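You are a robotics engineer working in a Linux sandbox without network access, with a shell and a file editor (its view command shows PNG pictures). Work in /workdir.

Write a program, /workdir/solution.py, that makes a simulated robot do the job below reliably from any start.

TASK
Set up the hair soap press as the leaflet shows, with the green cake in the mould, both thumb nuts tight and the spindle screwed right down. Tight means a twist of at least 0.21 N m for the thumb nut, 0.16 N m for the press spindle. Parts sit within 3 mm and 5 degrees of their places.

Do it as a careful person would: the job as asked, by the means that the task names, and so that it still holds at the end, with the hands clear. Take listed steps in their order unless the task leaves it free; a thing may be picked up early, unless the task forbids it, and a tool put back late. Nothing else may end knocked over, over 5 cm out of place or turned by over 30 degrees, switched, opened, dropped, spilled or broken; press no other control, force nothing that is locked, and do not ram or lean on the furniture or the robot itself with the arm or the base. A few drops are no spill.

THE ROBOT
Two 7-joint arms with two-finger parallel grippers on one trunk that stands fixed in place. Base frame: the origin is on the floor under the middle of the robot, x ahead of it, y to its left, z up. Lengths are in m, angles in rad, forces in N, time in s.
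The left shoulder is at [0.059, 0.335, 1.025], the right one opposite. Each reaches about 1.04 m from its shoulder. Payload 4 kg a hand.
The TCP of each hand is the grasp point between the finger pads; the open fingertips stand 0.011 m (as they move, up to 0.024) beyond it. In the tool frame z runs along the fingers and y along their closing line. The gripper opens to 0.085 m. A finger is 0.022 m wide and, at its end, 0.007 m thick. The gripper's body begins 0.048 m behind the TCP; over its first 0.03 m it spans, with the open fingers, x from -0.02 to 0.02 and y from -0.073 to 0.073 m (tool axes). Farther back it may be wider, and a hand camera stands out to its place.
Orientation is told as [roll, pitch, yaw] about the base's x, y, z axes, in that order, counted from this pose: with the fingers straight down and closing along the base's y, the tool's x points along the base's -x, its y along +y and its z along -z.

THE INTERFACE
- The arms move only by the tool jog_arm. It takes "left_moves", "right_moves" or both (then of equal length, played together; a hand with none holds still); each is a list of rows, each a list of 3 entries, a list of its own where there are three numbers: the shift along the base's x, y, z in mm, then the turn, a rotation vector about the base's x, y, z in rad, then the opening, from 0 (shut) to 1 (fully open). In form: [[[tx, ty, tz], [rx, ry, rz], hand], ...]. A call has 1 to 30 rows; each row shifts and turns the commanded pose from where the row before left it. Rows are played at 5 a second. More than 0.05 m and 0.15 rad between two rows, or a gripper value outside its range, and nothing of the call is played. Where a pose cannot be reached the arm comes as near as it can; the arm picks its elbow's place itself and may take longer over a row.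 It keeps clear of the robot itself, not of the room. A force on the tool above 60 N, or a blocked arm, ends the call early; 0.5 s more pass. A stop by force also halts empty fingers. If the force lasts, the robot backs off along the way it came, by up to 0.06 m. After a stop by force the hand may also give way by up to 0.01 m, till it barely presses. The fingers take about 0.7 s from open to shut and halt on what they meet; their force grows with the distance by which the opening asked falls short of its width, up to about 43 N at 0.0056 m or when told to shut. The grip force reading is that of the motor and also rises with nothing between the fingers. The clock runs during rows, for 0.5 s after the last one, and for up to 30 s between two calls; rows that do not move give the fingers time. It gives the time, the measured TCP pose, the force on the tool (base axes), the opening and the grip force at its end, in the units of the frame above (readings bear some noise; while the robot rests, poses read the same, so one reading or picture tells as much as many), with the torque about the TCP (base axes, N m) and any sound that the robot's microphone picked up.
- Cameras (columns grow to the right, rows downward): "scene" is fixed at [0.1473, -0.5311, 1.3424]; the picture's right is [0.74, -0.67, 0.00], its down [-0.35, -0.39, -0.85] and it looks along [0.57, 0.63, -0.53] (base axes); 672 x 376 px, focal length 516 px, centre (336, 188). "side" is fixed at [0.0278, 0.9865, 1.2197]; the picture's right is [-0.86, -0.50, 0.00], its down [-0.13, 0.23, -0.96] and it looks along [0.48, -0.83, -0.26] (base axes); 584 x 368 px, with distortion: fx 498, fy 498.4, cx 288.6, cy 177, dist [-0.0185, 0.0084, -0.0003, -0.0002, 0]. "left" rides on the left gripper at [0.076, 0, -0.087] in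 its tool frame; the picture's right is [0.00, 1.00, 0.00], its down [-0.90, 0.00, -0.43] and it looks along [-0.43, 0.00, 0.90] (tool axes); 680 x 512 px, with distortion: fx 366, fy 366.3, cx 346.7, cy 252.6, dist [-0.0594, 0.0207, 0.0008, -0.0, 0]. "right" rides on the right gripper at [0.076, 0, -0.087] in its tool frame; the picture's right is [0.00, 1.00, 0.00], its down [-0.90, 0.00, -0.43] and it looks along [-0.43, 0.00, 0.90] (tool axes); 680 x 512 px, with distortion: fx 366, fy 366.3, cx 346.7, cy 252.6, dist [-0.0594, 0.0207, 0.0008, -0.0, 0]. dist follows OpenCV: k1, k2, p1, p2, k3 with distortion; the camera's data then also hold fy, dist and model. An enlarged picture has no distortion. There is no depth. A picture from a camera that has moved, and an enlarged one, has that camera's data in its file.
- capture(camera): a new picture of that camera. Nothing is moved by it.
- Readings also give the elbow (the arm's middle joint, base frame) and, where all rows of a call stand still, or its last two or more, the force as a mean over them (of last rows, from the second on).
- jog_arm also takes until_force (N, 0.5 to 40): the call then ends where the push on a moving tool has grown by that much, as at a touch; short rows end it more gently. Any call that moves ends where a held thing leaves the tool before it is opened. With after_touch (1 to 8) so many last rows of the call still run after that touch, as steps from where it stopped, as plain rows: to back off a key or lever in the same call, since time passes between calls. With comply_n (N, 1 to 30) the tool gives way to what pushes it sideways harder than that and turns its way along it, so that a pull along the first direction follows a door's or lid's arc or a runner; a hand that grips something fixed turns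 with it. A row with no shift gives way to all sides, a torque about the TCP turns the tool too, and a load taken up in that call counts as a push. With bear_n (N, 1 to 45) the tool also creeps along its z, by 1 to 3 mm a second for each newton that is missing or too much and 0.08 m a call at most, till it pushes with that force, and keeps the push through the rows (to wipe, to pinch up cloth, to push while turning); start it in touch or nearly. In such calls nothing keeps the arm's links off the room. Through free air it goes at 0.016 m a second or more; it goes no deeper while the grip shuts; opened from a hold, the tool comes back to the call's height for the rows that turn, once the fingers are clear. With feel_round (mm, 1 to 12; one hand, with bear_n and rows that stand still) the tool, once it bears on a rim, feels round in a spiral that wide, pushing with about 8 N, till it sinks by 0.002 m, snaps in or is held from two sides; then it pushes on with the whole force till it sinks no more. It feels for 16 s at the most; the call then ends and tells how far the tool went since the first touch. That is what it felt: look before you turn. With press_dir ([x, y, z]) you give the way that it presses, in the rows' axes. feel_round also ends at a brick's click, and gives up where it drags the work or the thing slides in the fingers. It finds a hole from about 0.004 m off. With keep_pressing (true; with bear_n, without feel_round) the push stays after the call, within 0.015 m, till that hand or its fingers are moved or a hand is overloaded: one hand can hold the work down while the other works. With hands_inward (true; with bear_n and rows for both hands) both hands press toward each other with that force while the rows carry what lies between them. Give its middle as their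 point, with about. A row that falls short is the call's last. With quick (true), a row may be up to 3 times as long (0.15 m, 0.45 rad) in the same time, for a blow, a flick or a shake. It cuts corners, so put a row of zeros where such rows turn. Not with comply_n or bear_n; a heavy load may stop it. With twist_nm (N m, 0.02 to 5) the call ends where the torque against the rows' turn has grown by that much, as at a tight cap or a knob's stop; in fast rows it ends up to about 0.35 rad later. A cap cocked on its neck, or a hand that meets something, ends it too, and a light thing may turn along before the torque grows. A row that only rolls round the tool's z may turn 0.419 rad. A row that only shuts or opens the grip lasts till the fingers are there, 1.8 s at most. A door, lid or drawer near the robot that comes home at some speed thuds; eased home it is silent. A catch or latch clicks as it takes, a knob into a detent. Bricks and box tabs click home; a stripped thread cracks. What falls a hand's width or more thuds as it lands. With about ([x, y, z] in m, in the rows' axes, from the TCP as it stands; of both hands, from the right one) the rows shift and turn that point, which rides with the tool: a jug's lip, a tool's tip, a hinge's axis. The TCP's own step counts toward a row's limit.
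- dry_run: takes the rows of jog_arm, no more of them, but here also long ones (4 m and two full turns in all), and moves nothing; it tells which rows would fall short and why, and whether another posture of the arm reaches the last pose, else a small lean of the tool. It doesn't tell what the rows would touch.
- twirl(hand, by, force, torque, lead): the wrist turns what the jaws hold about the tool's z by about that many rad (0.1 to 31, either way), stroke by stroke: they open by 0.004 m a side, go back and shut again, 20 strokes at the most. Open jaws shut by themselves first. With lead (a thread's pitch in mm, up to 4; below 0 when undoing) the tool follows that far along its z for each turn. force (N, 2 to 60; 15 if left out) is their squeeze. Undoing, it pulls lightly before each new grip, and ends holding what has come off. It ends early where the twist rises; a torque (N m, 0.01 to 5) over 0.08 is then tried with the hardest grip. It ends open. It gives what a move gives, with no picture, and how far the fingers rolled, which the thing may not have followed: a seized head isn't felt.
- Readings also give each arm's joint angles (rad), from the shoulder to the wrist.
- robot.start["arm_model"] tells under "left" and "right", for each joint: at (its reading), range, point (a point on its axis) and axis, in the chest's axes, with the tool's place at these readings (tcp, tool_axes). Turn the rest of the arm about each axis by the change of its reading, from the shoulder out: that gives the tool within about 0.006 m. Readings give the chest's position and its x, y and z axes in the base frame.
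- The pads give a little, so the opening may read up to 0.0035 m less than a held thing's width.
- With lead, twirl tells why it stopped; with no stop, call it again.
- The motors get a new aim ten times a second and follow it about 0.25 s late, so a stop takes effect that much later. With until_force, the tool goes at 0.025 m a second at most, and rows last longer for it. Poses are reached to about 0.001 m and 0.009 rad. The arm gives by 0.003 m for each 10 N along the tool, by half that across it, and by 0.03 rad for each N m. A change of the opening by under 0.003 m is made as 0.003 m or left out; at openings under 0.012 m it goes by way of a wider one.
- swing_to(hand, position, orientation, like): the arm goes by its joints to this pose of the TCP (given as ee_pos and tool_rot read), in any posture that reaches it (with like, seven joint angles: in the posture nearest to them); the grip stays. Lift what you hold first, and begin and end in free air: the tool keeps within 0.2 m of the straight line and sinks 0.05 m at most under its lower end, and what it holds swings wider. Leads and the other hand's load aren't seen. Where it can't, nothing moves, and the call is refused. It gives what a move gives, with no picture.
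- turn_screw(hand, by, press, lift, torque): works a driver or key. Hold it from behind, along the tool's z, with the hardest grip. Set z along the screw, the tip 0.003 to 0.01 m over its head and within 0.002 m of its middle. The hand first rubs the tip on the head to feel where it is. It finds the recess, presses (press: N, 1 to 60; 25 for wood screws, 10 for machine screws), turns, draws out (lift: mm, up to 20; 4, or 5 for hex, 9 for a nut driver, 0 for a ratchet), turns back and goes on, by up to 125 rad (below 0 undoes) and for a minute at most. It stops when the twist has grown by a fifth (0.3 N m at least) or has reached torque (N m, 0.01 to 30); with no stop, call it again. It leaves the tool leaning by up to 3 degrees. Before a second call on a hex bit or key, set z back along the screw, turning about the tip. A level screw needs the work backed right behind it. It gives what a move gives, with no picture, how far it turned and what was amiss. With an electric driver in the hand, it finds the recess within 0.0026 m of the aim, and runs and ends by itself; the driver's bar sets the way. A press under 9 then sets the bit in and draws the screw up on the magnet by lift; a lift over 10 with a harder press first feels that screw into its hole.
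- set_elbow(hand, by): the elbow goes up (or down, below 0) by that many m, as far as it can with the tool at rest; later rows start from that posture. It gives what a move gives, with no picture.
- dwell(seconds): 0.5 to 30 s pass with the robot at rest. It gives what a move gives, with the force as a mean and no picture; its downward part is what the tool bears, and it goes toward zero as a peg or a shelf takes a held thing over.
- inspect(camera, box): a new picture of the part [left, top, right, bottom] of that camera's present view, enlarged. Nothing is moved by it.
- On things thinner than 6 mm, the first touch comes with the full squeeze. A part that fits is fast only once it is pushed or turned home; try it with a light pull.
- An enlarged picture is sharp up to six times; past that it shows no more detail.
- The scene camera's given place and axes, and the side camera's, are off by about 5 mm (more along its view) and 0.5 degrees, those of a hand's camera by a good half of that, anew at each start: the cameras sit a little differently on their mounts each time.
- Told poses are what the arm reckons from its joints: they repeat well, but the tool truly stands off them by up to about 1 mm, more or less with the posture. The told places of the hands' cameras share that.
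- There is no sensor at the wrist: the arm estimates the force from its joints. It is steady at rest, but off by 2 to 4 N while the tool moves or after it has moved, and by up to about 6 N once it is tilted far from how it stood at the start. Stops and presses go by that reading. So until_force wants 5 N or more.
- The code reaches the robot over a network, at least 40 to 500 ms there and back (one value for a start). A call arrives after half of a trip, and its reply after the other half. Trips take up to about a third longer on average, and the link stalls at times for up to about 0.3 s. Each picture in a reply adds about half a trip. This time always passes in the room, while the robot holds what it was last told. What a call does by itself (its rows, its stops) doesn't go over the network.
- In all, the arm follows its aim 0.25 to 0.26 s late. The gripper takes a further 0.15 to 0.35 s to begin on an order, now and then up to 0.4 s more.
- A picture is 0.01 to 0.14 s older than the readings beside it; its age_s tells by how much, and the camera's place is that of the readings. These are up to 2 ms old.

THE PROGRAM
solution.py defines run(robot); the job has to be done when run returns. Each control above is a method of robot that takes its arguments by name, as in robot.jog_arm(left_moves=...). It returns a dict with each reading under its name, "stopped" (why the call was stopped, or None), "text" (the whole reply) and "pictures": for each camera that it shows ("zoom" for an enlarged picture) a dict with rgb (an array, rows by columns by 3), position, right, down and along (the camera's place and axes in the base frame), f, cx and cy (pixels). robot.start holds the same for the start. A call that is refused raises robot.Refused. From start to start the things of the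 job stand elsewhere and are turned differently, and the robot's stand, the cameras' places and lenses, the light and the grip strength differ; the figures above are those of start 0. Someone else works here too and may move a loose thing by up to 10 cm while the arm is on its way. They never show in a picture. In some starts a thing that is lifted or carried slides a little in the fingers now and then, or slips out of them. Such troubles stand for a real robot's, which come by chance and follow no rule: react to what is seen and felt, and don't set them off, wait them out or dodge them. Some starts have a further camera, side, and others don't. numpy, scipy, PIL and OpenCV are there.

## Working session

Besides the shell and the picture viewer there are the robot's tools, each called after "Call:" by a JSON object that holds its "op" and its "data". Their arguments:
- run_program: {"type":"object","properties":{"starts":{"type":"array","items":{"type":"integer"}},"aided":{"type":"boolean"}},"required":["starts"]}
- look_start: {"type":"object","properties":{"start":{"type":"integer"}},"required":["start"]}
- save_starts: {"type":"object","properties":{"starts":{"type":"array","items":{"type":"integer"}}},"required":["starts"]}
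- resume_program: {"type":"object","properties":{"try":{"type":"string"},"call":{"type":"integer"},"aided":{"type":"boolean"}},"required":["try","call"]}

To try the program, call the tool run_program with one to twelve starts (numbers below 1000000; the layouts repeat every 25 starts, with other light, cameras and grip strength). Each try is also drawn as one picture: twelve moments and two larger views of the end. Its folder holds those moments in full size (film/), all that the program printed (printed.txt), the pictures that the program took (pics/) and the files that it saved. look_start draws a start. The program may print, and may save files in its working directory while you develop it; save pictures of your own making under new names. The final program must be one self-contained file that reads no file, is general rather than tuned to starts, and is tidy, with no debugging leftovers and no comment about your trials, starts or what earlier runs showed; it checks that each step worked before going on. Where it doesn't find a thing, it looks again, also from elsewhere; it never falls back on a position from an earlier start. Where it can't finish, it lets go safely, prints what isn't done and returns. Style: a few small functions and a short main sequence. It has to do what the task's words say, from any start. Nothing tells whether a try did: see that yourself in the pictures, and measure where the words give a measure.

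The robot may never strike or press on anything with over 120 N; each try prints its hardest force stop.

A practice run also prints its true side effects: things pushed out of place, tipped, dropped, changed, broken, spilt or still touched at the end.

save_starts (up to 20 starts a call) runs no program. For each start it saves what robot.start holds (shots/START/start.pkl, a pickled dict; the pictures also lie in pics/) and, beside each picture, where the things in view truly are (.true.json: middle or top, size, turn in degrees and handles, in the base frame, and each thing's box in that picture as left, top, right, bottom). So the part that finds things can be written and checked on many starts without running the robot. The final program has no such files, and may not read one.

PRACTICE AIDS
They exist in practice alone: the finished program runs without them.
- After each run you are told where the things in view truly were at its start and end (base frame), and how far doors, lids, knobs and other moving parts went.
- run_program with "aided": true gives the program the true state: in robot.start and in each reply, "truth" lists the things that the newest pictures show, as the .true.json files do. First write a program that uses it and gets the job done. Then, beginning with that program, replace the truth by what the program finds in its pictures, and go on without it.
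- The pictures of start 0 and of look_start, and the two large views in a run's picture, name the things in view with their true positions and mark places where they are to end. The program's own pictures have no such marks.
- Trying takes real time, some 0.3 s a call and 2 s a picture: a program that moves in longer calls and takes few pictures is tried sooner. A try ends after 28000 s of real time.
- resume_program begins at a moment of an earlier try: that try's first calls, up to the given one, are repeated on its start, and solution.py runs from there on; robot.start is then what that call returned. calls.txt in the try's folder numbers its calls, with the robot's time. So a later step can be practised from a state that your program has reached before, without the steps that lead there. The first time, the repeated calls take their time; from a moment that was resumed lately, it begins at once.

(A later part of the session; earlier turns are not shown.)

```bash
cd /workdir && cat src/a_head.py src/b_shapes.py src/c_vision.py
```

```text
"""Sets up the hair soap press: die, ring, cake, piston, bridge, two thumb nuts and the spindle.

Every part is found and measured by fitting a model of its edges to the hand cameras' pictures.
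Lengths are in m and angles in rad. A part's own frame has its origin in the middle of its underside.
"""
from collections import Counter, namedtuple
from contextlib import suppress
from functools import lru_cache
from itertools import combinations, product

import cv2
import numpy as np
from numpy.linalg import norm
from scipy.spatial.transform import Rotation

MM, DEG = 0.001, np.pi / 180
UP = np.array([0.0, 0.0, 1.0])
TABLE_TOP, TABLE_EDGE = 0.745, 0.495


class Trouble(Exception):
    """A step did not work."""


# ---------------------------------------------------------------- poses

class Pose:
    """A rigid motion; `a @ b` chains two of them, or moves the points b."""

    def __init__(self, p=(0, 0, 0), R=np.eye(3)):
        self.p, self.R = np.array(p, float), np.array(R, float)

    def __matmul__(self, other):
        if isinstance(other, Pose):
            return Pose(self @ other.p, self.R @ other.R)
        return np.asarray(other) @ self.R.T + self.p

    def __add__(self, shift):
        return Pose(self.p + shift, self.R)

    @property
    def inv(self):
        R = np.linalg.inv(self.R)
        return Pose(-R @ self.p, R)

    @property
    def axis(self):
        return self.R[:, 2]

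    @property
    def yaw(self):
        return np.arctan2(self.R[1, 0], self.R[0, 0])

    @property
    def tilt(self):
        return np.arccos(np.clip(self.R[2, 2], -1, 1))


def turn(x=0.0, y=0.0, z=0.0):
    return Rotation.from_rotvec([x, y, z]).as_matrix()


def rotation_between(a, b):
    return Rotation.from_matrix(b @ a.T).as_rotvec()


def level(angle):
    return np.array([np.cos(angle), np.sin(angle), 0.0])


def wrap(angle):
    return (angle + np.pi) % (2 * np.pi) - np.pi


def hand_axes(heading, lean):
    """Tool axes with the camera on the side of `heading` and the fingers leaning that way."""
    return turn(z=heading) @ turn(y=-lean) @ np.diag([1.0, -1.0, -1.0])


def grid(*axes):
    return np.stack(np.meshgrid(*axes, indexing="ij"), -1).reshape(-1, len(axes))


# ---------------------------------------------------------------- the things (sizes in mm)

def circle(r, z, x=0.0, lobes=0.0, count=None):
    a = np.linspace(0, 2 * np.pi, (count or int(np.clip(4 * r, 20, 60))) + 1)
    r = r + lobes * np.cos(6 * a)
    return np.c_[x + r * np.cos(a), r * np.sin(a), z + 0 * a]


def line(a, b, step=5.0):
    return np.linspace(a, b, int(norm(np.subtract(b, a)) / step) + 2)


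def rectangle(length, width, z, corner):
    x, y = length / 2, width / 2
    return [edge for s in (1, -1) for edge in (line([corner - x, s * y, z], [x - corner, s * y, z]),
                                               line([s * x, corner - y, z], [s * x, y - corner, z]))]


def anyhow(r, g, b, usual):
    return g >= 0


def red(r, g, b, usual):
    return (r > 1.6 * g) & (r > 1.7 * b)


def lime(r, g, b, usual):
    return (g > 0.95 * r) & (g > 1.3 * b) & (r > 1.15 * b)


def green(r, g, b, usual):
    return (g > 1.08 * r) & (g > 1.04 * b)


def white(r, g, b, usual):
    return (np.minimum(r, b) > 0.72 * np.maximum(r, b)) & (g > np.minimum(1.1 * usual, 225))


def black(r, g, b, usual):
    return (g < 0.6 * usual) & (g < 1.2 * np.maximum(r, b)) & (r < 1.25 * b)


def yellow(r, g, b, usual):
    return (g > 1.7 * b) & (g > 0.65 * r)


def pink(r, g, b, usual):
    return (r > 1.15 * g) & (b > g)


class Shape:
    """A thing's sharp edges, its upright barrels (x, radius, foot, top, lobes) and a block (length, width, top).

    For the first search it has a round mark (radius, height), a test of its colour and its likely turns.
    """

    def __init__(self, name, edges, barrels=(), block=None, mark=None, tint=anyhow, turns=(np.eye(3),), middle=None,
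                 steady=2.5 * DEG, bore=-np.inf, sure=0.42):
        self.name, self.tint, self.turns, self.steady, self.bore, self.sure = name, tint, turns, steady, bore * MM, sure
        self.points = np.vstack([(e[1:] + e[:-1]) / 2 for e in edges]) * MM
        self.tangents = np.vstack([np.diff(e, axis=0) for e in edges])
        self.tangents /= norm(self.tangents, axis=1, keepdims=True)
        self.barrels = [np.r_[barrel, 0][:5] * MM for barrel in barrels]
        self.block = block and np.array(block) * MM
        self.mark = mark and np.array(mark) * MM
        self.height = self.points[:, 2].max()
        self.middle = UP * (middle * MM if middle else self.height / 2)
        self.radius = norm(self.points - self.middle, axis=1).max()
        self.breadth = self.points[:, 1].max()
        self.spots = (grid((-0.4, 0.4), (-0.25, 0.25), [1]) * self.block if not mark and block
                      else self.middle + circle((0.8 if block else 0.55) * self.breadth, 0, count=6)[1:])

    def posed(self, middle, R):
        return Pose(middle - R @ self.middle, R)

    def hides(self, points, eye):
        """Which points (own frame) the barrels hide from the eye."""
        ray, hidden, skin = eye - points, np.zeros(len(points), bool), 0.4 * MM
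        for x, r, foot, top, lobes in self.barrels:
            ends = (np.array([[foot + skin], [top - skin]]) - points[:, 2]) / (ray[:, 2] + 1e-12)
            enter, leave = np.maximum(ends.min(0), 0), ends.max(0)
            offset = points[:, :2] - [x, 0]
            nearest = np.clip(-(offset * ray[:, :2]).sum(1) / (ray[:, :2] ** 2 + 1e-12).sum(1), enter, leave)
            u, v = (offset + nearest[:, None] * ray[:, :2]).T
            hidden |= (leave > enter) & (np.hypot(u, v) < r + lobes * np.cos(6 * np.arctan2(v, u)) - skin)
        exits = points + ray * (self.height - points[:, 2:]) / (ray[:, 2:] + 1e-12)
        return hidden & (np.maximum(norm(points[:, :2], axis=1) - skin, norm(exits[:, :2], axis=1) + skin) > self.bore)

    def outline(self, eye):
        """The points and tangents of the edges and flanks that show from the eye (own frame)."""
        points, tangents = [self.points], [self.tangents]
        for x, r, foot, top, lobes in self.barrels:
            if np.hypot(eye[0] - x, eye[1]) > max(1.2 * r, 0.2 * abs(eye[2])):
                rim, z = circle(r, 0, x, lobes, 120), np.arange(foot + 1.5 * MM, top - MM, 2 * MM)
                bearing = np.angle(((rim - eye) @ (1, 1j, 0)) / (x - eye @ (1, 1j, 0)))
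                for flank in rim[[bearing.argmin(), bearing.argmax()]]:
                    points.append(flank + z[:, None] * UP)
                    tangents.append(np.tile(UP, (len(z), 1)))
        points, tangents = np.vstack(points), np.vstack(tangents)
        shown = ~self.hides(points, eye)
        return points[shown], tangents[shown]


class Thing:
    """A shape at a pose."""

    def __init__(self, shape, pose):
        self.shape, self.pose = shape, pose

    @property
    def middle(self):
        return self.pose @ self.shape.middle

    @property
    def points(self):
        return self.pose @ self.shape.points

    def gaps(self, points):
        """How far each point is outside the thing."""
        points, block = self.pose.inv @ points, self.shape.block
        gaps = [np.c_[np.hypot(points[:, 0] - x, points[:, 1]) - r - lobes, abs(points[:, 2] - (foot + top) / 2)
                      - (top - foot) / 2] for x, r, foot, top, lobes in self.shape.barrels]
        if block is not None:
            gaps.append(abs(points - UP * block / 2) - block / 2)
        gaps = np.min([norm(np.maximum(gap, 0), axis=1) + np.minimum(gap.max(1), 0) for gap in gaps], axis=0)
        return np.maximum(gaps, self.shape.bore - np.hypot(points[:, 0], points[:, 1]))

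    def hides(self, points, eye):
        rays = (eye - points) / norm(eye - points, axis=1, keepdims=True)
        way = points[:, None] + np.arange(0.001, 0.13, 0.005)[:, None] * rays[:, None]
        return (self.gaps(way.reshape(-1, 3)).reshape(len(points), -1) < -0.3 * MM).any(1)


def yaws(count, span=np.pi):
    return [turn(z=a) for a in np.arange(count) * span / count]


def tipped(tilt, count):
    return [R @ turn(y=tilt) for R in yaws(count, 2 * np.pi)]


def box(name, length, width, top, corner=1, holes=(), **more):
    edges = rectangle(length, width, top, corner) + [circle(r, top, x) for x, r in holes]
    return Shape(name, edges, block=(length, width, top), **{"turns": yaws(45), **more})


POST = 70
ASKEW = [np.eye(3)] + tipped(15 * DEG, 8) + tipped(27 * DEG, 8)
LEANING = [R @ turn(z=-Pose(R=R).yaw) for R in ASKEW + tipped(7 * DEG, 8)]
BASE = Shape("press base",
             rectangle(182.9, 109.2, 13.8, 12) + [circle(30.9, 12.6)]
             + [circle(r, z, x) for x in (POST, -POST) for r, z in ((8, 84.6), (3, 107.6))],
             [(x, *post) for x in (POST, -POST) for post in ((8, 14, 84.6), (3.9, 84.6, 107))],
             block=(184, 110, 14), mark=(30.5, 13), tint=green, turns=yaws(45), middle=13, steady=np.inf)
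DIE = Shape("flower die", [circle(29.5, 1), circle(29.5, 7.8), circle(24.5, 16.5), circle(23.3, 17.8)],
            [(0, 29.5, 0, 7.8), (0, 24.5, 8, 16.5)], mark=(29.5, 8), tint=white, turns=ASKEW)
RING = Shape("mould ring", [circle(29, 0.5), circle(29.05, 43.9), circle(26.2, 43.9)],
             [(0, 29, 0, 43.5)], mark=(28, 44), turns=ASKEW, bore=25)
CAKE = Shape("soap cake", [circle(22.3, 1.2), circle(22, 20)],
             [(0, 22.35, 1, 20)], mark=(22.5, 20), tint=lime, turns=ASKEW)
PISTON = Shape("press piston", [circle(24.4, 0.7), circle(24.4, 15.4), circle(10.6, 30.8)],
               [(0, 24.45, 0, 15.4), (0, 10.8, 16, 30.8)], mark=(24.5, 15), tint=red, turns=ASKEW)
BRIDGE = box("press bridge", 172, 32, 14, 7, ((0, 6.6), (POST, 4.9), (-POST, 4.9)), mark=(6.6, 14), steady=6 * DEG)
NUT = Shape("thumb nut", [circle(13.55, 14), circle(4.35, 14), circle(13.7, 2), circle(4.35, 0, count=40)],
            [(0, 13.7, 1, 13.8)], mark=(14, 13), turns=ASKEW[:9], steady=7 * DEG, bore=4.35)
SPINDLE = Shape("press spindle",
                [circle(r, z, 0, 0.08 * r, 36) for r, z in ((18.05, 38), (20, 40), (20, 52), (18.05, 54))]
                + [circle(11, 18), circle(11, 23), circle(3.7, 0.6)],
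                [(0, 3.7, 0.6, 3), (0, 5.6, 3, 18), (0, 11, 18, 23), (0, 6, 23, 38), (0, 20, 40, 52, 1.6)],
                mark=(19, 25), tint=black, middle=46, sure=0.24,
                turns=[R @ spin for R in [np.eye(3)] + tipped(66 * DEG, 24) + tipped(90 * DEG, 24)
                       for spin in yaws(3, 60 * DEG)])
BOARD = box("work board", 530, 500, 9, turns=[turn(z=a * DEG) for a in range(-8, 9)])
TABLE = box("table", 900, 2000, 30)
LEAFLET = box("leaflet", 120, 420, 290)
STAND = box("parts stand", 70, 70, 25, 6, [(0, 6.5)], turns=yaws(24, 90 * DEG))
CARTON = box("hair oil carton", 72, 24, 22, tint=yellow)
BAR = box("shampoo bar", 56, 40, 20, tint=pink)
PADS = Shape("finger pads", [line(np.multiply(a, (1, s, 1)), np.multiply(b, (1, s, 1)), 1.2) for s in (1, -1) for a, b in (
    ((10.6, 44.62, -23), (10.6, 44.62, 5)), ((10.6, 49.68, -23), (10.6, 49.68, 5)),
    ((10.6, 45.3, -25.4), (10.6, 49, -25.4)), ((10.6, 45.3, 9.01), (10.6, 49, 9.01)),
    ((-5, 42.55, 11.36), (5, 42.55, 11.36)), ((-10.6, 42.55, -12), (-10.6, 42.55, 5)))])




# ---------------------------------------------------------------- seeing

# How firmly a fit holds to its first guess in x, y, z and in the turns about them.
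FREE = np.array([0.02, 0.02, 0.02, 1e-4, 1e-4, 1e-5])
STEADY = np.array([0.02, 0.02, 0.02, 1e3, 1e3, 1e-5])
SLIDING = np.array([0.02, 0.02, 1e5, 1e3, 1e3, 1e-5])


def fingertip(opening):
    """How far the fingertips stand beyond the TCP."""
    return np.sqrt(0.0571 ** 2 - (opening / 2 - 0.0055) ** 2) - 0.0325


class View:
    """An enlarged picture from a hand camera, with the camera's pose."""

    def __init__(self, picture, camera):
        self.camera, self.f, self.centre = camera, picture["f"], np.array([picture["cx"], picture["cy"]]) - 0.5
        self.rgb = cv2.GaussianBlur(picture["rgb"].astype(np.float32), (0, 0), 1.0)
        self.free = np.pad(np.ones(np.subtract(self.rgb.shape[:2], 6), np.uint8), 3)
        self.usual, self.fields, self.screens = np.median(self.rgb[..., 1]), {}, []

    def project(self, points):
        local = self.camera.inv @ points
        depth = np.maximum(local[..., 2], 0.005)
        return self.centre + self.f * local[..., :2] / depth[..., None], depth

    def aside(self, a, b):
        """How far apart two points are across the line of sight."""
        ray = a - self.camera.p
        return norm(np.cross(b - a, ray)) / norm(ray)

    def block_out(self, *corners):
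        """Marks what a convex body hides."""
        pixels = np.clip(self.project(np.vstack(corners))[0], -2e4, 2e4).astype(np.int32)
        cv2.fillConvexPoly(self.free, cv2.convexHull(pixels), 0)
        self.fields = {}

    def block_out_hand(self, tool, opening):
        inner, tip = opening / 2 - 0.4 * MM, fingertip(opening) + 0.5 * MM
        for s in (1, -1):
            self.block_out(tool @ grid((-0.0115, 0.0115), (s * inner, s * (inner + 0.009)), (tip - 0.04, tip)))
            self.block_out(tool @ grid((-0.014, 0.014), (s * inner, s * (inner + 0.016)), [tip - 0.038]),
                           tool @ grid((-0.02, 0.02), (s * 0.01, s * 0.075), [-0.062]))
        self.block_out(tool @ grid((-0.02, 0.02), (-0.07, 0.07), (-0.08, -0.055)))

    @staticmethod
    def sample(image, pixels):
        flat = pixels.reshape(-1, pixels.shape[-2], 2).astype(np.float32)
        return cv2.remap(image, flat, None, cv2.INTER_LINEAR).reshape(pixels.shape[:-1] + image.shape[2:])

    def field(self, blur):
        """The direction of the picture's edges as a double angle, weak where there are none."""
        blur = round(np.clip(blur, 0.8, 14) ** 0.5 * 3) ** 2 / 9
        if blur not in self.fields:
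            gx, gy = (cv2.Sobel(self.rgb, -1, *d) / 8 for d in ((1, 0), (0, 1)))
            tensor = np.stack([(gx * gx - gy * gy).sum(2), (2 * gx * gy).sum(2), (gx * gx + gy * gy).sum(2)], -1)
            tensor = cv2.GaussianBlur(tensor / np.sqrt(tensor[..., 2:] + 4), (0, 0), blur)
            self.fields[blur] = tensor[..., :2] / (tensor[..., 2:] + 4 / blur ** 0.5) * self.free[..., None]
        return self.fields[blur]

    def outline(self, shape, pose):
        """The shape's visible edge points, their pixels and depths, and the edges' normals in the picture."""
        points, tangents = shape.outline(pose.inv @ self.camera.p)
        for screen in self.screens:
            shown = ~screen.hides(pose @ points, self.camera.p) | (screen.shape is shape)
            if shown.any():
                points, tangents = points[shown], tangents[shown]
        pixels, depth = self.project(pose @ points)
        along = self.project(pose @ (points + 1e-4 * tangents))[0] - pixels
        return pose @ points, pixels, depth, along[:, ::-1] * (-1, 1) / (norm(along, axis=1, keepdims=True) + 1e-12)

    def agreement(self, shape, pose, shifts, slack):
        """For each shift of the pose: the summed agreement with the picture's edges, and the points seen."""
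        points, _, depth, normal = self.outline(shape, pose)
        pixels = self.project(points + shifts[:, None])[0]
        double = np.c_[normal[:, 0] ** 2 - normal[:, 1] ** 2, 2 * normal[:, 0] * normal[:, 1]].astype(np.float32)
        found = self.sample(self.field(slack * self.f / depth.mean()), pixels)
        return np.array([np.einsum("spk,pk->s", found, double), self.sample(self.free, pixels).sum(1)])

    def misses(self, shape, pose, reach):
        """The outline's points, the normals of the planes of sight through the edges near them, and their misses."""
        points, pixels, depth, normal = self.outline(shape, pose)
        span = np.clip(reach * self.f / depth.mean(), 2.5, 40)
        steps = np.arange(-span - 1, span + 1.1, 0.5)
        across = pixels[:, None] + steps[:, None] * normal[:, None]
        profile = sum(self.sample(self.rgb, across + a * normal[:, None, ::-1] * (-1, 1)) for a in (-2, 0, 2)) / 3
        slope = norm(profile[:, 2:] - profile[:, :-2], axis=2) * self.sample(self.free, across)[:, 1:-1]
        before, at, after, steps = slope[:, :-2], slope[:, 1:-1], slope[:, 2:], steps[2:-2]
        merit = ((at > before) & (at >= after) & (at > 2.5)) * np.sqrt(at) * np.exp(-(steps / span) ** 2)
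        best = np.arange(len(points)), merit.argmax(1)
        offset = steps[best[1]] + 0.25 * (before - after)[best] / np.minimum((before - 2 * at + after)[best], -1e-6)
        planes = np.c_[normal, -((normal * (pixels - self.centre)).sum(1) + offset) / self.f] @ self.camera.R.T
        good = (merit[best] > 0) & (self.sample(self.free, pixels) > 0)
        return points[good], planes[good], ((points - self.camera.p) * planes).sum(1)[good]


def agreement(views, shape, pose, shifts=np.zeros((1, 3)), slack=0.0, least=0.4):
    """From 0 to 1: how well the shape's edges lie on those in the pictures, for each shift of the pose."""
    total, seen = sum(view.agreement(shape, pose, shifts, slack) for view in views)
    return total / np.maximum(seen, least * len(shape.points))


def robust_step(jacobian, misses, scale, stiffness, moved=0.0):
    """The step that cancels most misses, against a spring that pulls back to where the fit began."""
    step = np.zeros(len(stiffness))
    for _ in range(4):
        weighted = jacobian.T / (1 + ((misses + jacobian @ step) / scale) ** 2)
        step = -np.linalg.solve(weighted @ jacobian + np.diag(stiffness), weighted @ misses + stiffness * moved)
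    return step


def refine(views, shape, pose, reach=3 * MM, stiffness=FREE):
    """Draws the shape's edges onto those in the pictures."""
    moved = np.zeros(6)
    for reach in np.geomspace(reach, 0.4 * MM, 9):
        points, planes, misses = map(np.concatenate, zip(*(view.misses(shape, pose, reach) for view in views)))
        middle = pose @ shape.middle
        step = robust_step(np.c_[planes, np.cross(points - middle, planes)], misses, 0.3 * reach, stiffness, moved)
        pose, moved = shape.posed(middle + step[:3], turn(*step[3:]) @ pose.R), moved + step
    return pose


def tinted(views, shape, pose, shifts=np.zeros((1, 3))):
    """From 0 to 1: how much of what the views show of the shape has its colour, for each shift of the pose."""
    hits = seen = 0
    for view in views:
        pixels = view.project(pose @ shape.spots + shifts[:, None])[0]
        free = view.sample(view.free, pixels)
        hits = hits + (free * shape.tint(*view.sample(view.rgb, pixels).transpose(2, 0, 1), view.usual)).sum(1)
        seen = seen + free.sum(1)
    return hits / np.maximum(seen, 0.5 * len(shape.spots))


def likeness(views, shape, pose, shifts=np.zeros((1, 3)), slack=0.0):
    """The agreement of the edges, lessened where the colour is wrong, and none below the table's top."""
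    above = (pose @ shape.points)[:, 2].min() + shifts[:, 2] > TABLE_TOP - 0.008
    colour = 1.0 if shape.tint is anyhow else 0.4 + 0.6 * tinted(views, shape, pose, shifts)
    return above * colour * agreement(views, shape, pose, shifts, slack)


def settle(views, shape, pose, reach=3 * MM):
    """The refined pose with its score; what stands nearly upright is taken to stand upright."""
    if shape.steady < np.inf:
        pose, reach = refine(views, shape, pose, reach), MM
    if pose.tilt < shape.steady:
        pose = refine(views, shape, shape.posed(pose @ shape.middle, turn(z=pose.yaw)), reach, STEADY)
    return likeness(views, shape, pose)[0], pose


def best(fits):
    return max(fits, key=lambda fit: fit[0])


def lattice(spread, step):
    return grid(*(np.arange(-round(s / step), round(s / step) + 1) * step for s in spread))


def locate(views, shape, middle, turns, spread, step, tries=6):
    """The best fit (score, pose) of the shape with its middle within `spread` (x, y, z) of a point."""
    shifts, guesses = lattice(spread, step), []
    for R in turns:
        scores = likeness(views, shape, shape.posed(middle, R), shifts, 0.45 * step)
        guesses.append((scores.max(), shape.posed(middle + shifts[scores.argmax()], R)))
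    guesses.sort(key=lambda guess: -guess[0])
    return best(settle(views, shape, pose, step) for _, pose in guesses[:tries])


def slide(view, thing):
    """The best fit (score, pose) of a thing whose height and tilt are known, and its place within a few mm."""
    shifts = lattice((0.004, 0.004, 0), 0.5 * MM)
    scores = agreement([view], thing.shape, thing.pose, shifts, 0.3 * MM)
    pose = refine([view], thing.shape, thing.pose + shifts[scores.argmax()], MM, SLIDING)
    return agreement([view], thing.shape, pose, least=0.08)[0], pose


def likely_places(views, shape, places, count):
    """The places (on the bench) over which the shape's mark, or else its outline, and its colour show best."""
    def merit(some):
        if shape.mark is None:
            return np.max([likeness(views, shape, Pose(some[0], R), some - some[0], 2 * MM) for R in shape.turns[::3]], 0)
        mark, shifts = Shape("mark", [circle(shape.mark[0] / MM, 0)]), some - some[0] + UP * (shape.mark[1] + 0.003)
        return (agreement(views, mark, Pose(some[0]), shifts, 2 * MM)
                + tinted(views, shape, Pose(some[0] - shape.middle), shifts))

    merits, found = np.concatenate([merit(some) for some in np.array_split(places, len(places) // 3000 + 1)]), []
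    for _ in range(count):
        found.append(places[merits.argmax()])
        merits[norm(places - found[-1], axis=1) < 0.022] = -1
    return found
```

```bash
cd /workdir && cat src/d_arm.py src/e_plan.py
```

```text
# ---------------------------------------------------------------- the arms

WIDEST, HAND_LENGTH, WRIST_REACH = 0.085, 0.3095, 0.727
CAMERA = Pose((0.076, 0, -0.087), turn(y=-25.5 * DEG) @ turn(z=90 * DEG))
TOOL_AT_ZERO = np.diag([-1.0, 1.0, -1.0])
EASY_POSTURE = [-0.3, 0.6, -0.6, 1.5, 0.4, 1.2, 0.0]


def skin(low, high, step):
    points = grid(*(np.linspace(a, b, int((b - a) / step) + 2) for a, b in zip(low, high)))
    return points[((points == low) | (points == high)).any(1)]


@lru_cache(None)
def hand_points(opening):
    """Points on the outside of the hand, in the tool frame."""
    inner, tip = opening / 2 / MM, fingertip(opening) / MM
    half = np.vstack([skin((-11, inner, tip - 32), (11, inner + 7.5, tip), 4),
                      skin((-14, inner, -50), (14, inner + 22, tip - 32), 8),
                      skin((-20, 0, -90), (20, 73, -48), 8), skin((-55, 0, -125), (38, 38, -85), 10),
                      skin((38, 0, -125), (100, 17, -78), 10), skin((-45, 0, -175), (85, 45, -125), 20),
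                      skin((-50, 0, -330), (50, 50, -175), 30)])
    return np.vstack([half, half * (1, -1, 1)]) * MM


def aimed(point, distance, heading, lean):
    """The tool pose whose camera looks at the point from that distance."""
    R = hand_axes(heading, lean)
    return Pose(point - R @ (CAMERA @ (UP * distance)), R)


class Arm:
    """One arm with its tool pose as read and as commanded (aim), its camera and its load (posed in the tool frame)."""

    def __init__(self, robot, side):
        self.robot, self.side = robot, side
        self.sign = 1 if side == "left" else -1
        chest = Pose(robot.start["chest position"], np.transpose(robot.start["chest axes"]))
        self.shoulder = chest @ robot.start["arm_model"][side]["point"][1]
        self.camera, self.opening, self.load, self.taken_at = CAMERA, WIDEST, None, None
        self.read(robot.start)
        self.aim = self.tool

    def read(self, reply):
        """Takes in the readings, and tells whether the call was stopped."""
        position, angles, self.width, self.force, self.torque = (
            np.array(reply[f"{self.side}_{name}"]) for name in ("ee_pos", "tool_rot", "grip_width", "force", "torque"))
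        self.tool = Pose(position, Rotation.from_euler("xyz", angles).as_matrix() @ TOOL_AT_ZERO)
        return bool(reply.get("stopped"))

    def bearing(self, point):
        return np.arctan2(*(point - self.shoulder)[1::-1])

    def spare_reach(self, tool):
        return WRIST_REACH - norm(tool.p - HAND_LENGTH * tool.axis - self.shoulder)

    def unfold(self, tool):
        """Position, swing from straight down and twist from the outward bearing: in these terms paths are straight."""
        swing = np.cross(-UP, tool.axis) / np.sinc(np.arccos(np.clip(-tool.axis[2], -0.99, 1)) / np.pi)
        return np.r_[tool.p, swing[:2], wrap(Pose(R=turn(*-swing) @ tool.R).yaw - self.bearing(tool.p))]

    def between(self, start, end, step):
        a, b = self.unfold(start), self.unfold(end)
        turning = norm((b - a)[3:5]) + abs(b - a)[5] + 2 * norm((b - a)[:2])
        return [Pose(k[:3], turn(*k[3:5]) @ hand_axes(k[5] + self.bearing(k[:3]), 0))
                for k in np.linspace(a, b, int(max(norm((b - a)[:3]) / step, turning / 0.135)) + 2)[1:]]

    def play(self, poses, **stops):
        """Goes through the poses, and tells whether something stopped the hand."""
        rows = [[((b.p - a.p) / MM).tolist(), rotation_between(a.R, b.R).tolist(), self.opening / WIDEST]
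                for a, b in zip([self.aim] + poses, poses)]
        stopped = any(self.read(self.robot.jog_arm(**{f"{self.side}_moves": rows[first:first + 30]}, **stops))
                      for first in range(0, len(rows), 30))
        self.aim = self.tool if stopped else poses[-1]
        return stopped

    def follow(self, poses, **stops):
        """Goes through the poses in free air, and sees that it arrives."""
        watch(self, poses)  # dev
        if self.play(poses + poses[-1:], **stops):
            raise Trouble(f"the {self.side} arm was stopped on its way")
        shift, twist = self.tool.p - self.aim.p, rotation_between(self.aim.R, self.tool.R)
        trust = np.clip(norm(shift) / 0.003, 0.3, 1)
        self.aim = Pose(self.aim.p + trust * shift, turn(*trust * twist) @ self.aim.R)
        if norm(shift) > 0.012 or norm(twist) > 5 * DEG:
            raise Trouble(f"the {self.side} arm fell short")

    def move(self, *goals, step=0.035, **stops):
        self.follow([pose for a, b in zip((self.aim,) + goals, goals) for pose in self.between(a, b, step)], **stops)

    def lower(self, height, force):
        """Lowers the tool slowly to that height, and tells whether it met something."""
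        return self.play(self.between(self.aim, self.aim + UP * (height - self.aim.p[2]), 0.002), until_force=force)

    def grip(self, opening):
        self.opening = float(min(opening, WIDEST))
        self.play([self.aim] * 2)

    def close(self, grip, part):
        self.grip(0)
        if abs(self.width - grip.width) > 0.004:
            raise Trouble(f"the fingers did not close on the {part.shape.name}")

    def raised(self, tool, ceiling):
        """The pose lifted till the hand and its load are above the ceiling."""
        points = np.vstack([hand_points(0.04), self.load.points]) if self.load else hand_points(0.04)
        return tool + UP * max(0.0, ceiling - (tool @ points)[:, 2].min())

    def travel(self, goal, ceiling):
        """Goes up above the ceiling, across, and carefully down to the goal."""
        top, end = self.raised(self.aim, ceiling), self.raised(goal, ceiling)
        self.move(top, *(self.raised(pose, ceiling) for pose in self.between(top, end, 0.03)))
        if end.p[2] > goal.p[2] + MM:
            self.move(goal, step=0.005, until_force=8)

    def swing(self, goal, ceiling):
        """Goes to a pose high over the bench, ending in an easy posture."""
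        self.opening = WIDEST
        with suppress(Trouble):
            self.move(self.raised(self.aim, ceiling + 0.06))
        angles = Rotation.from_matrix(goal.R @ TOOL_AT_ZERO).as_euler("xyz")
        try:
            self.read(self.robot.swing_to(hand=self.side, position=goal.p.tolist(), orientation=angles.tolist(),
                                          like=EASY_POSTURE))
            self.aim = self.tool
        except self.robot.Refused:
            self.travel(goal, ceiling)

    def view(self, box):
        picture = self.robot.inspect(camera=self.side, box=[int(k) for k in box])["pictures"]["zoom"]
        return View(picture, self.tool @ self.camera)

    def look(self, point, radius, at_load=False):
        """An enlarged picture of what lies within the radius of the point."""
        x, y, z = (self.tool @ self.camera).inv @ point
        centre = np.clip((345, 253) + 360 * np.array([x, y]) / z, (60, 45), (620, 467))
        half = max(45, 366 * radius / z) * np.array([4 / 3, 1])
        view = self.view([*np.maximum(centre - half, 0), *np.minimum(centre + half, (680, 512))])
        view.block_out_hand(self.tool, self.width)
        if self.load and not at_load:
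            view.block_out(self.tool @ self.load.pose @ (1.05 * self.load.shape.points))
        return view

    def calibrate(self):
        """Finds how the camera sits on the hand, from how it shows the open fingers."""
        views = [self.view(box) for box in ((110, 300, 290, 440), (410, 300, 590, 440))]
        camera, middle = views[0].camera, self.tool @ PADS.middle
        score, seen = best(locate(views, PADS, middle + camera.axis * depth, [self.tool.R], (6 * MM,) * 3, 1.5 * MM)
                           for depth in (-7 * MM, 0, 7 * MM))
        note("calibrated", self.side, score)  # dev
        if score > 0.6:
            self.camera = seen.inv @ camera


# ---------------------------------------------------------------- choosing a grip

PLAY, STANDOFF = 0.012, 0.035


class Grip:
    """A way to hold a part, such that a point on the pads (across, back from the tip) is at (x, z) of the part."""

    def __init__(self, width, lean, pad, at, flipped=False, dislike=0.0):
        self.width, self.dislike = width * MM, dislike + lean / 50 + 0.5 * flipped
        R = hand_axes(0, lean * DEG)
        self.pose = Pose(np.array([at[0], 0, at[1]]) * MM - R @ (pad[0] * MM, 0, fingertip(self.width) - pad[1] * MM),
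                         R @ turn(z=np.pi * flipped))


def flank_grips(width, lowest, x=0):
    """Grips on an upright flank, with the fingers' lower corner at the height `lowest`."""
    return [Grip(width, lean, (-11, 0), (x + 11 * (lean / 45 - 1), lowest), dislike=abs(x) / 12)
            for lean in (0, 12, 24, 36, 48)]


GRIPS = {
    DIE: flank_grips(49, 9.5), RING: flank_grips(58, 22), CAKE: flank_grips(45, 12), PISTON: flank_grips(22, 18.5),
    BRIDGE: [grip for x in (0, -18, 18, -36, 36) for grip in flank_grips(32, 2.5, x)], NUT: flank_grips(28, 2.5),
    SPINDLE: flank_grips(42, 38)
    + [Grip(42, lean, (0, 7), (0, 46), flipped) for lean in range(30, 91, 10) for flipped in (False, True)]
    + [Grip(22, lean, (0, 5), (0, 23.5), flipped, 1.5) for lean in (75, 90) for flipped in (False, True)],
}


def awkwardness(arm, tool, width, things, ceiling):
    """How hard it is to bring the hand to this pose and away again; infinite where it cannot be done."""
    spare = min(arm.spare_reach(tool), arm.spare_reach(arm.raised(tool, ceiling)))
    twist = abs(arm.unfold(tool)[5])
    if spare < 0 or twist > 150 * DEG:
        return np.inf
    shut, wide = tool @ hand_points(width), tool @ hand_points(width + PLAY)
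    if any(thing.gaps(shut).min() < 0.3 * MM for thing in things):
        return np.inf
    swept = np.vstack([wide + UP * 0.004 - tool.axis * back for back in (0, STANDOFF / 2, STANDOFF)])
    room = min(thing.gaps(swept).min() for thing in things)
    return 3 * max(0, 1 - room / 0.006) + max(0, 1 - spare / 0.03) + (twist / 2.2) ** 2 if room > MM else np.inf


def easiest(bench, arm, part, hold, width):
    """The (awkwardness, tool pose) of the best way round to hold the part so (tool pose in the part's frame)."""
    things, ceiling = bench.near(part), bench.ceiling + part.shape.height / 2
    tools = [part.pose @ Pose(R=spin) @ hold for spin in yaws(2 if part.shape is BRIDGE else 36, 2 * np.pi)]
    return min(((awkwardness(arm, tool, width, things, ceiling), tool) for tool in tools), key=lambda way: way[0])


def plan_carry(bench, arms, part, seated):
    """The arm, the grip and the tool pose with which the part is best taken so as to be seated."""
    ways = []
    for arm, grip in product(arms, GRIPS[part.shape]):
        taking, tool = easiest(bench, arm, part, grip.pose, grip.width)
        if taking < np.inf:
            seating = easiest(bench, arm, seated, grip.pose, grip.width)[0]
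            ways.append((taking + seating + grip.dislike + 0.6 * bench.failures[arm, grip], arm, grip, tool))
    cost, *way = min(ways + [(np.inf,)], key=lambda way: way[0])
    if cost == np.inf:
        raise Trouble(f"no grip reaches both the {part.shape.name} and its place")
    note(f"plan {part.shape.name} cost {cost:.2f} {way[0].side} grip {GRIPS[part.shape].index(way[1])} lean {(np.pi-way[1].pose.tilt)/DEG:.0f}", way[0].unfold(way[2])[3:] / DEG)  # dev
    return way


def plan_strokes(bench, part, home):
    """The arm, the grip and the widest run of headings (from, to) for turning the part down to its home."""
    things, ways = bench.near(part), []
    for arm, grip in product(bench.arms, GRIPS[part.shape][:5]):
        headings = arm.bearing(home.p) + np.arange(-70, 71, 10) * DEG
        tools = [Pose(home.p, turn(z=heading)) @ grip.pose for heading in headings]
        easy = [awkwardness(arm, tool, grip.width, things, bench.ceiling) < 2 for tool in tools]
        dislike = 2 * grip.dislike + 0.6 * bench.failures[arm, grip]
        ways += [(headings[b] - headings[a] - dislike, arm, grip, (headings[b], headings[a]))
                 for a, b in combinations(range(len(easy)), 2) if b - a >= 5 and all(easy[a:b + 1])]
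    if not ways:
        raise Trouble(f"there is no room to turn the {part.shape.name}")
    note("strokes", best(ways)[1].side, "lean %.0f" % (180 - best(ways)[2].pose.tilt / DEG), np.array(best(ways)[3]) / DEG)  # dev
    return best(ways)[1:]
```

```bash
cd /workdir && cat src/f_bench.py src/g_job.py
```

```text
# ---------------------------------------------------------------- the bench

LOOSE = (BRIDGE, DIE, PISTON, CAKE, RING, NUT, NUT, STAND, SPINDLE, BAR, CARTON)
LOOKOUTS = (((0.45, 0.2, 45), (0.60, 0.17, 25.5)), ((0.48, 0.33, 38), (0.57, 0.14, 30)))


def block_out(views, thing):
    for view in views:
        view.screens = []
        view.block_out(thing.middle + 1.06 * (thing.points - thing.middle))


class Bench:
    """The robot's arms, and what is known of the furniture, the loose things and the press with its seated parts."""

    def __init__(self, robot):
        self.arms, self.troubles = [Arm(robot, side) for side in ("left", "right")], (Trouble, robot.Refused)
        self.furniture, self.loose, self.press, self.surveys = [], [], [], 0
        self.gauge = None  # the arm whose camera measured the press last
        self.way, self.failures = None, Counter()  # the (arm, grip) in use, and how often each has failed

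    @property
    def ceiling(self):
        """A height that clears all that stands on the board."""
        return max((thing.points[:, 2].max() for thing in self.loose + self.press), default=0.9) + 0.018

    def near(self, part):
        return [thing for thing in self.furniture + self.loose + self.press
                if thing is not part and thing.gaps(part.middle[None])[0] < 0.2]

    def nearer(self, thing):
        return self.arms[int(thing.middle[1] < 0)]

    def park(self, arm):
        pose = Pose((0.52, arm.sign * 0.5, 1.03), hand_axes(arm.sign * 20 * DEG, 0))
        if norm(arm.tool.p - pose.p) > 0.02:
            arm.swing(pose, self.ceiling)

    def lookout(self, arm, x, y, lean):
        R = hand_axes(0, lean * DEG)
        return Pose((x, arm.sign * y, 1.13) - R @ CAMERA.p, R)

    def overview(self, arm, x, y, lean):
        arm.swing(self.lookout(arm, x, y, lean), self.ceiling)
        view = arm.view((10, 8, 670, 504))
        view.block_out_hand(arm.tool, arm.width)
        view.block_out(grid((0.3, TABLE_EDGE + 0.005), (-0.8, 0.8), [TABLE_TOP]))
        return view

    def find(self, views, shape):
        """The best fit (score, pose) of the shape on the board or beside it."""
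        step = 5 * MM if shape.mark is None else 3 * MM
        places = grid(np.arange(TABLE_EDGE + 0.01, 0.88, step), np.arange(-0.48, 0.48, step), [TABLE_TOP + 0.0045])
        places[:, 1] += self.furniture[0].pose.p[1]
        for thing in self.loose + self.press:
            if thing.shape in (BASE, STAND) and thing.shape is not shape:
                places[thing.gaps(places + UP * 0.008) < 0] += UP * thing.shape.block[2]
        rise, depth = (0.024, 0.008) if shape is SPINDLE else (shape.middle[2], 0.004)
        return best(locate(views, shape, place + UP * rise, shape.turns, (0.012, 0.012, depth), 4 * MM)
                    for place in likely_places(views, shape, places, 3))

    def survey(self):
        """Looks over the bench with both hands, each time from elsewhere, and finds all things anew."""
        views = [self.overview(arm, *lookout) for lookout in LOOKOUTS[self.surveys % 2] for arm in self.arms]
        self.surveys, self.loose = self.surveys + 1, []
        keep("survey", views)  # dev
        if not self.furniture:
            board = locate(views, BOARD, np.array([0.78, 0, 0.75]), BOARD.turns, (0.06, 0.25, 0), 8 * MM)[1]
            board.p[2] = TABLE_TOP
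            self.furniture = [Thing(BOARD, board), Thing(TABLE, Pose((0.94, 0, TABLE_TOP - TABLE.height))),
                              Thing(LEAFLET, board @ Pose((0.065, 0, 0), turn(y=15 * DEG)) @ Pose((0.06, 0, 0)))]
        for view in views:
            view.block_out(self.furniture[2].pose @ grid([-0.06], (-0.22, 0.22), (-0.02, 0.29)))
        score, pose = best([self.find(views, BASE)] + [settle(views, BASE, base.pose) for base in self.press[:1]])
        log("survey", Thing(BASE, pose), score)  # dev
        self.press, self.gauge = self.press or [Thing(BASE, pose)], None
        self.move_press(pose @ Pose(R=turn(z=np.pi * (pose.R[:, 0] @ self.press[0].pose.R[:, 0] < 0))))
        missing = list(LOOSE)
        for part in self.press[1:]:
            missing.remove(part.shape)
            block_out(views, part)
        for shape in missing:
            score, pose = self.find(views, shape)
            log("survey", Thing(shape, pose), score)  # dev
            if score > 0.7 * shape.sure:
                self.loose.append(Thing(shape, pose))
                if shape is not STAND:
                    block_out(views, self.loose[-1])

    def close_views(self, arm, point, radius):
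        """Pictures of the point from two sides, which change with each survey."""
        self.park(self.arms[arm is self.arms[0]])
        lean, views = np.interp(norm((point - arm.shoulder)[:2]), (0.5, 0.8, 1.0), (0, 28, 50)), []
        for aside, more in ((12, 24), (-8, 0)) if self.surveys % 2 else ((-20, 24), (15, 5)):
            heading = arm.bearing(point) + arm.sign * aside * DEG
            tool = aimed(point, max(0.25, 2.6 * radius), heading, (lean + more) * DEG)
            arm.travel(arm.raised(tool, self.ceiling), self.ceiling)
            views.append(arm.look(point, radius))
        return views

    def measure(self, arm, part):
        """Looks closely at a loose part, and corrects its pose and those of its neighbours."""
        views = self.close_views(arm, part.middle, part.shape.radius / 2 + 0.06)
        keep("measure", views)  # dev
        for thing in [part] + [other for other in self.loose if other is not part and other.gaps(part.middle[None]) < 0.05]:
            shape, spread = thing.shape, 0.02 if thing.shape is SPINDLE else 0.012
            score, pose = locate(views, shape, thing.middle, [thing.pose.R, *shape.turns], (spread, spread, 0.012), 4 * MM)
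            log("measure" if thing is part else "  neighbour", Thing(shape, pose), score)  # dev
            if score > shape.sure:
                thing.pose = pose
            elif thing is part:
                show(views[1], part)  # dev
                raise Trouble(f"the {shape.name} is not where it was")

    def move_press(self, pose):
        shift = pose @ self.press[0].pose.inv
        for part in self.press:
            part.pose = shift @ part.pose

    def measure_press(self, arm, *expected):
        """Looks closely at the press, which may also bear the expected parts, and corrects its pose."""
        base = self.press[0]
        views = self.close_views(arm, base.pose @ (0, 0, 0.05), 0.105)
        keep("press", views)  # dev
        for view in views:
            view.screens = self.press[1:] + list(expected)
        score, pose = locate(views, BASE, base.middle, [base.pose.R], (0.012, 0.012, 0), 2 * MM)
        log("base", Thing(BASE, pose), score, base)  # dev
        if score < 0.25:
            show(views[1], base)  # dev
            raise Trouble("the press is not where it was")
        self.move_press(pose)
        self.gauge = arm
        return views


# ---------------------------------------------------------------- the job

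# A part is centred at x (mm) of the one it goes on. Heights of its underside, in mm over the base's: where it first
# enters, where the hand lets go, where it then rests, and where it ends. A thread has a pitch (mm) and a twist (N m).
Step = namedtuple("Step", "shape on x enters let_go rests ends pitch twist", defaults=(0, 0))
STEPS = (Step(DIE, BASE, 0, 14, 9, 9, 9),
         Step(RING, DIE, 0, 27, 17, 17, 17),
         Step(CAKE, RING, 0, 61, 51, 27, 27),
         Step(PISTON, RING, 0, 61, 49, 49, 49),
         Step(BRIDGE, BASE, 0, 108, 85, 85, 85),
         Step(NUT, BASE, POST, 108, 106.5, 106.5, 99, 1.25, 0.21),
         Step(NUT, BASE, -POST, 108, 106.5, 106.5, 99, 1.25, 0.21),
         Step(SPINDLE, BRIDGE, 0, 99, 92, 92, 81.5, 2, 0.16))


def support(bench, step):
    return next(part for part in bench.press if part.shape is step.on)


def seat(bench, step, height):
    """The step's part as it would sit on the press at that height."""
    base = bench.press[0].pose
    x, y, _ = support(bench, step).pose @ (step.x * MM, 0, 0)
    return Thing(step.shape, Pose((x, y, base.p[2] + height * MM), turn(z=base.yaw)))


def pick(bench, part, step):
    """Takes the part up with the arm that does it best."""
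    seated, nearer = seat(bench, step, step.let_go), bench.nearer(part)
    bench.measure(nearer, part)
    arm, grip, take = plan_carry(bench, bench.arms, part, seated)
    if arm is not nearer:
        bench.measure(arm, part)
        arm, grip, take = plan_carry(bench, [arm], part, seated)
    if arm is not bench.gauge:
        bench.measure_press(arm)
    arm.opening, bench.way = grip.width + PLAY, (arm, grip)
    arm.travel(take + -STANDOFF * take.axis, bench.ceiling)
    view = arm.look(part.middle, part.shape.radius + 0.01)
    score, pose = slide(view, part)
    log("again", Thing(part.shape, pose), score, part)  # dev
    show(view, Thing(part.shape, pose))  # dev
    if score < 0.8 * part.shape.sure:
        raise Trouble(f"the {part.shape.name} has been moved")
    take, part.pose = take + (pose @ part.shape.middle - part.middle), pose
    arm.move(take, step=0.004, until_force=7)
    arm.close(grip, part)
    note("width", arm.width, "tool error", (arm.tool.p - take.p) / MM, "grip", DEV["last"][arm.side + "_grasp_force"])  # dev
    arm.load, arm.taken_at = Thing(part.shape, take.inv @ part.pose + (arm.tool.inv @ take.p) * (1, 0, 1)), arm.aim
    bench.loose.remove(part)
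    arm.move(arm.aim + UP * 0.03, step=0.008)
    return arm, grip


def let_go(arm):
    """Opens the fingers a little, and draws them back."""
    arm.grip(max(arm.opening, arm.width + PLAY))
    arm.load, arm.aim = None, arm.tool
    arm.move(arm.aim + -STANDOFF * arm.aim.axis, step=0.008)


def sight_load(arm):
    """Corrects the pose of the load, which may have slid or swung between the pads."""
    shape, held = arm.load.shape, arm.tool @ arm.load.pose
    view = arm.look(held @ shape.middle, shape.radius + 0.012, at_load=True)
    keep("load", [view])  # dev
    score, pose = settle([view], shape, held, 2 * MM)
    swings = [turn(*angle * DEG * arm.tool.R[:, 1]) @ held.R for angle in range(-30, 31, 6)]
    score, pose = best([(score + 0.05, pose), locate([view], shape, held @ shape.middle, swings, (0.01,) * 3, 2 * MM)])
    load_log("load", arm, score, Thing(shape, arm.tool.inv @ pose))  # dev
    show(view, Thing(shape, pose))  # dev
    if score < 0.8 * shape.sure:
        raise Trouble(f"the {shape.name} is not well in the hand")
    arm.load.pose = arm.tool.inv @ pose


def sight_seat(bench, arm, step):
    """Corrects the pose of the press by what the camera shows past the load."""
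    part = support(bench, step)
    view = arm.look(seat(bench, step, step.enters).pose.p, step.shape.radius + 0.008)
    view.screens = bench.press[1:]
    score, pose = slide(view, part)
    log("near", Thing(part.shape, pose), score, part)  # dev
    show(view, Thing(part.shape, pose))  # dev
    if score > 0.35:
        bench.move_press(pose @ part.pose.inv @ bench.press[0].pose)
    elif step.shape is not SPINDLE:
        raise Trouble("the press has been moved")


def line_up(bench, arm, grip, step):
    """Holds the load upright beside its place, looks at both, and gives the tool pose that seats it."""
    def put():
        cost, tool = easiest(bench, arm, seat(bench, step, step.let_go + 3), arm.load.pose.inv, grip.width)
        note("put cost %.2f" % cost, arm.unfold(tool)[3:] / DEG)  # dev
        if cost == np.inf:
            raise Trouble(f"the place of the {step.shape.name} is out of reach")
        return tool + UP * -3 * MM

    for _ in range(3):
        tool = put()
        ahead = (tool.R[:, 0] * np.sign(tool.R[2, 0] + 0.02) + tool.axis) * (1, 1, 0)
        beside = tool + -ahead / norm(ahead) * (2 * step.shape.breadth + 0.01)
        arm.travel(arm.raised(beside, bench.ceiling), bench.ceiling)
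        sight_load(arm)
        if (arm.tool @ arm.load.pose).tilt < DEG:
            break
    sight_seat(bench, arm, step)
    return put()


def insert(bench, arm, grip, step):
    """Brings the load over its place, lowers it till it sits, and lets go."""
    for _ in range(3):
        put = line_up(bench, arm, grip, step)
        above = put + UP * (step.enters - step.let_go + 6) * MM
        arm.travel(above, bench.ceiling)
        for force, beyond in ((6, MM), (12, 5 * MM)):
            touched = arm.lower(put.p[2] - beyond, force)
            note("PUT", force, touched, (arm.tool.p - put.p) / MM, arm.force)  # dev
            if arm.tool.p[2] - put.p[2] < 3 * MM:
                return let_go(arm)
        arm.move(arm.aim + UP * (above.p[2] - arm.aim.p[2]), step=0.004)
    raise Trouble(f"the {step.shape.name} does not go in")


def carry(bench, step):
    parts = [thing for thing in bench.loose if thing.shape is step.shape]
    if not parts:
        raise Trouble(f"the {step.shape.name} was not found")
    place = seat(bench, step, step.rests).middle
    insert(bench, *pick(bench, min(parts, key=lambda part: norm(part.middle - place)), step), step)


def find_on_press(bench, step):
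    """The step's part as it lies at its place on the press, well or badly."""
    views = bench.measure_press(bench.gauge or bench.nearer(bench.press[0]), seat(bench, step, step.rests))
    wanted = seat(bench, step, step.rests)
    spins = yaws(3, 60 * DEG) if step.shape is SPINDLE else [wanted.pose.R]
    score, pose = locate(views, step.shape, wanted.middle, spins, (0.004, 0.004, 0.008), 2 * MM)
    if score < 0.55:
        turns = [tilt @ spin for tilt in LEANING for spin in spins]
        score, pose = best([(score, pose), locate(views, step.shape, wanted.middle + UP * 0.012, turns, (0.012, 0.012, 0.024), 4 * MM)])
    log("ON PRESS", Thing(step.shape, pose), score, bench.press[0])  # dev
    show(views[1], Thing(step.shape, pose))  # dev
    if score < step.shape.sure:
        raise Trouble(f"the {step.shape.name} is not on the press")
    return Thing(step.shape, pose)


def free_hands(bench):
    """Sets what a hand still holds back where it was taken, and opens the fingers."""
    for arm in bench.arms:
        if arm.opening < WIDEST:
            arm.grip(arm.opening)
            with suppress(*bench.troubles):
                if arm.load and arm.width > 0.015:
                    with suppress(*bench.troubles):
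                        arm.travel(arm.taken_at + UP * 0.015, bench.ceiling)
                    arm.lower(arm.taken_at.p[2] - 2 * MM, 6)
                let_go(arm)


def attempt(bench, action, *arguments):
    """The action's result; after trouble None, with the hands free again."""
    try:
        return action(bench, *arguments)
    except bench.troubles as trouble:
        print(f"Trouble: {trouble}.")
        bench.failures[bench.way] += 1
        bench.way = None
        free_hands(bench)


def mount(bench, step):
    """Gets the step's part into its place, and counts it to the press."""
    for _ in range(6):
        attempt(bench, carry, step)
        part = attempt(bench, find_on_press, step)
        if not part:
            attempt(bench, Bench.survey)
            continue
        wanted = seat(bench, step, step.rests)
        off = part.middle - wanted.middle
        if norm(off[:2]) < 4 * MM and -6 * MM < off[2] < 3 * MM and part.pose.tilt < 5 * DEG:
            return bench.press.append(Thing(step.shape, wanted.pose + off * (1, 1, 0)))
        bench.loose.append(part)
    raise Trouble(f"the {step.shape.name} is not in its place")


def stroke(arm, part, grip, headings, pitch, home, twist):
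    """Turns the part clockwise over the headings, at most down to its home, and tells whether that twist stopped it."""
    def tool(heading):
        height = max(part.pose.p[2] - (headings[0] - heading) / (2 * np.pi) * pitch * MM, home.p[2])
        return Pose((*home.p[:2], height), turn(z=heading)) @ grip.pose

    def heading():
        return headings[0] + wrap((arm.aim @ grip.pose.inv).yaw - headings[0] + 1.5) - 1.5

    def arc(end):
        return [tool(k) for k in np.linspace(heading(), end, int(abs(end - heading()) / (7.5 * DEG)) + 2)[1:]]

    arm.follow(arc(headings[0]))
    arm.close(grip, part)
    stopped = arm.play(arc(headings[1]), twist_nm=twist)
    note("  stroke %.0f stop %d at %.2f z %.1f" % ((headings[0] - heading()) / DEG, stopped, twist, (part.pose.p[2] - home.p[2]) / MM), arm.force)  # dev
    part.pose = Pose((tool(heading()) @ grip.pose.inv).p)
    arm.grip(grip.width + PLAY)
    return stopped


def measure_screw(bench, step, part):
    """Corrects the height of the part on its thread, and gives its pose when it is home."""
    seen, home = find_on_press(bench, step), seat(bench, step, step.ends).pose
    part.pose = Pose((*home.p[:2], max(home.p[2], (seen.middle - step.shape.middle)[2])))
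    return home


def screw_down(bench, step):
    """Turns the last part till it is home and goes no further, and tries whether it holds the twist."""
    part = bench.press[-1]
    arm, grip, headings = plan_strokes(bench, part, seat(bench, step, step.ends).pose)
    bench.gauge, bench.way = arm, (arm, grip)
    home = measure_screw(bench, step, part)
    start = Pose(part.pose.p, turn(z=headings[0])) @ grip.pose
    arm.opening = grip.width + PLAY
    arm.travel(start + -STANDOFF * start.axis, bench.ceiling)
    arm.move(start, step=0.004, until_force=7)
    turns, stops = (part.pose.p[2] - home.p[2]) / (step.pitch * MM) + 2, 0
    for _ in range(round(2 * np.pi * turns / (headings[0] - headings[1]))):
        stops += stroke(arm, part, grip, headings, step.pitch, home, 2 * step.twist + 0.05)
        if stops == 3:
            break
    tight = all(stroke(arm, part, grip, headings[0] - np.array([0, 50 * DEG]), step.pitch, home, step.twist + 0.03)
                for _ in range(2))
    let_go(arm)
    home = measure_screw(bench, step, part)
    return tight and part.pose.p[2] - home.p[2] < 2.2 * MM


def tighten(bench, step):
    for _ in range(5):
        tight = attempt(bench, screw_down, step)
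        if tight:
            return
        if tight is None:
            attempt(bench, Bench.survey)
    raise Trouble(f"the {step.shape.name} is not tight")


def prepare(bench):
    for arm in bench.arms:
        arm.swing(bench.lookout(arm, *LOOKOUTS[0][0]), bench.ceiling)
        arm.calibrate()
    bench.survey()


def run(robot):
    robot = Spy(robot)  # dev
    bench, to_do = Bench(robot), list(STEPS)
    DEV["bench"] = bench  # dev
    try:
        prepare(bench)
        for step in STEPS:
            checkpoint(bench, robot)  # dev
            mount(bench, step)
            if step.pitch:
                checkpoint(bench, robot, "t")  # dev
                tighten(bench, step)
            to_do.remove(step)
    except bench.troubles as trouble:
        print(f"Stopped: {trouble}. Not done: {', '.join(step.shape.name for step in to_do)}.")
    for arm in bench.arms:
        attempt(bench, Bench.park, arm)
    checkpoint(bench, robot)  # dev
```

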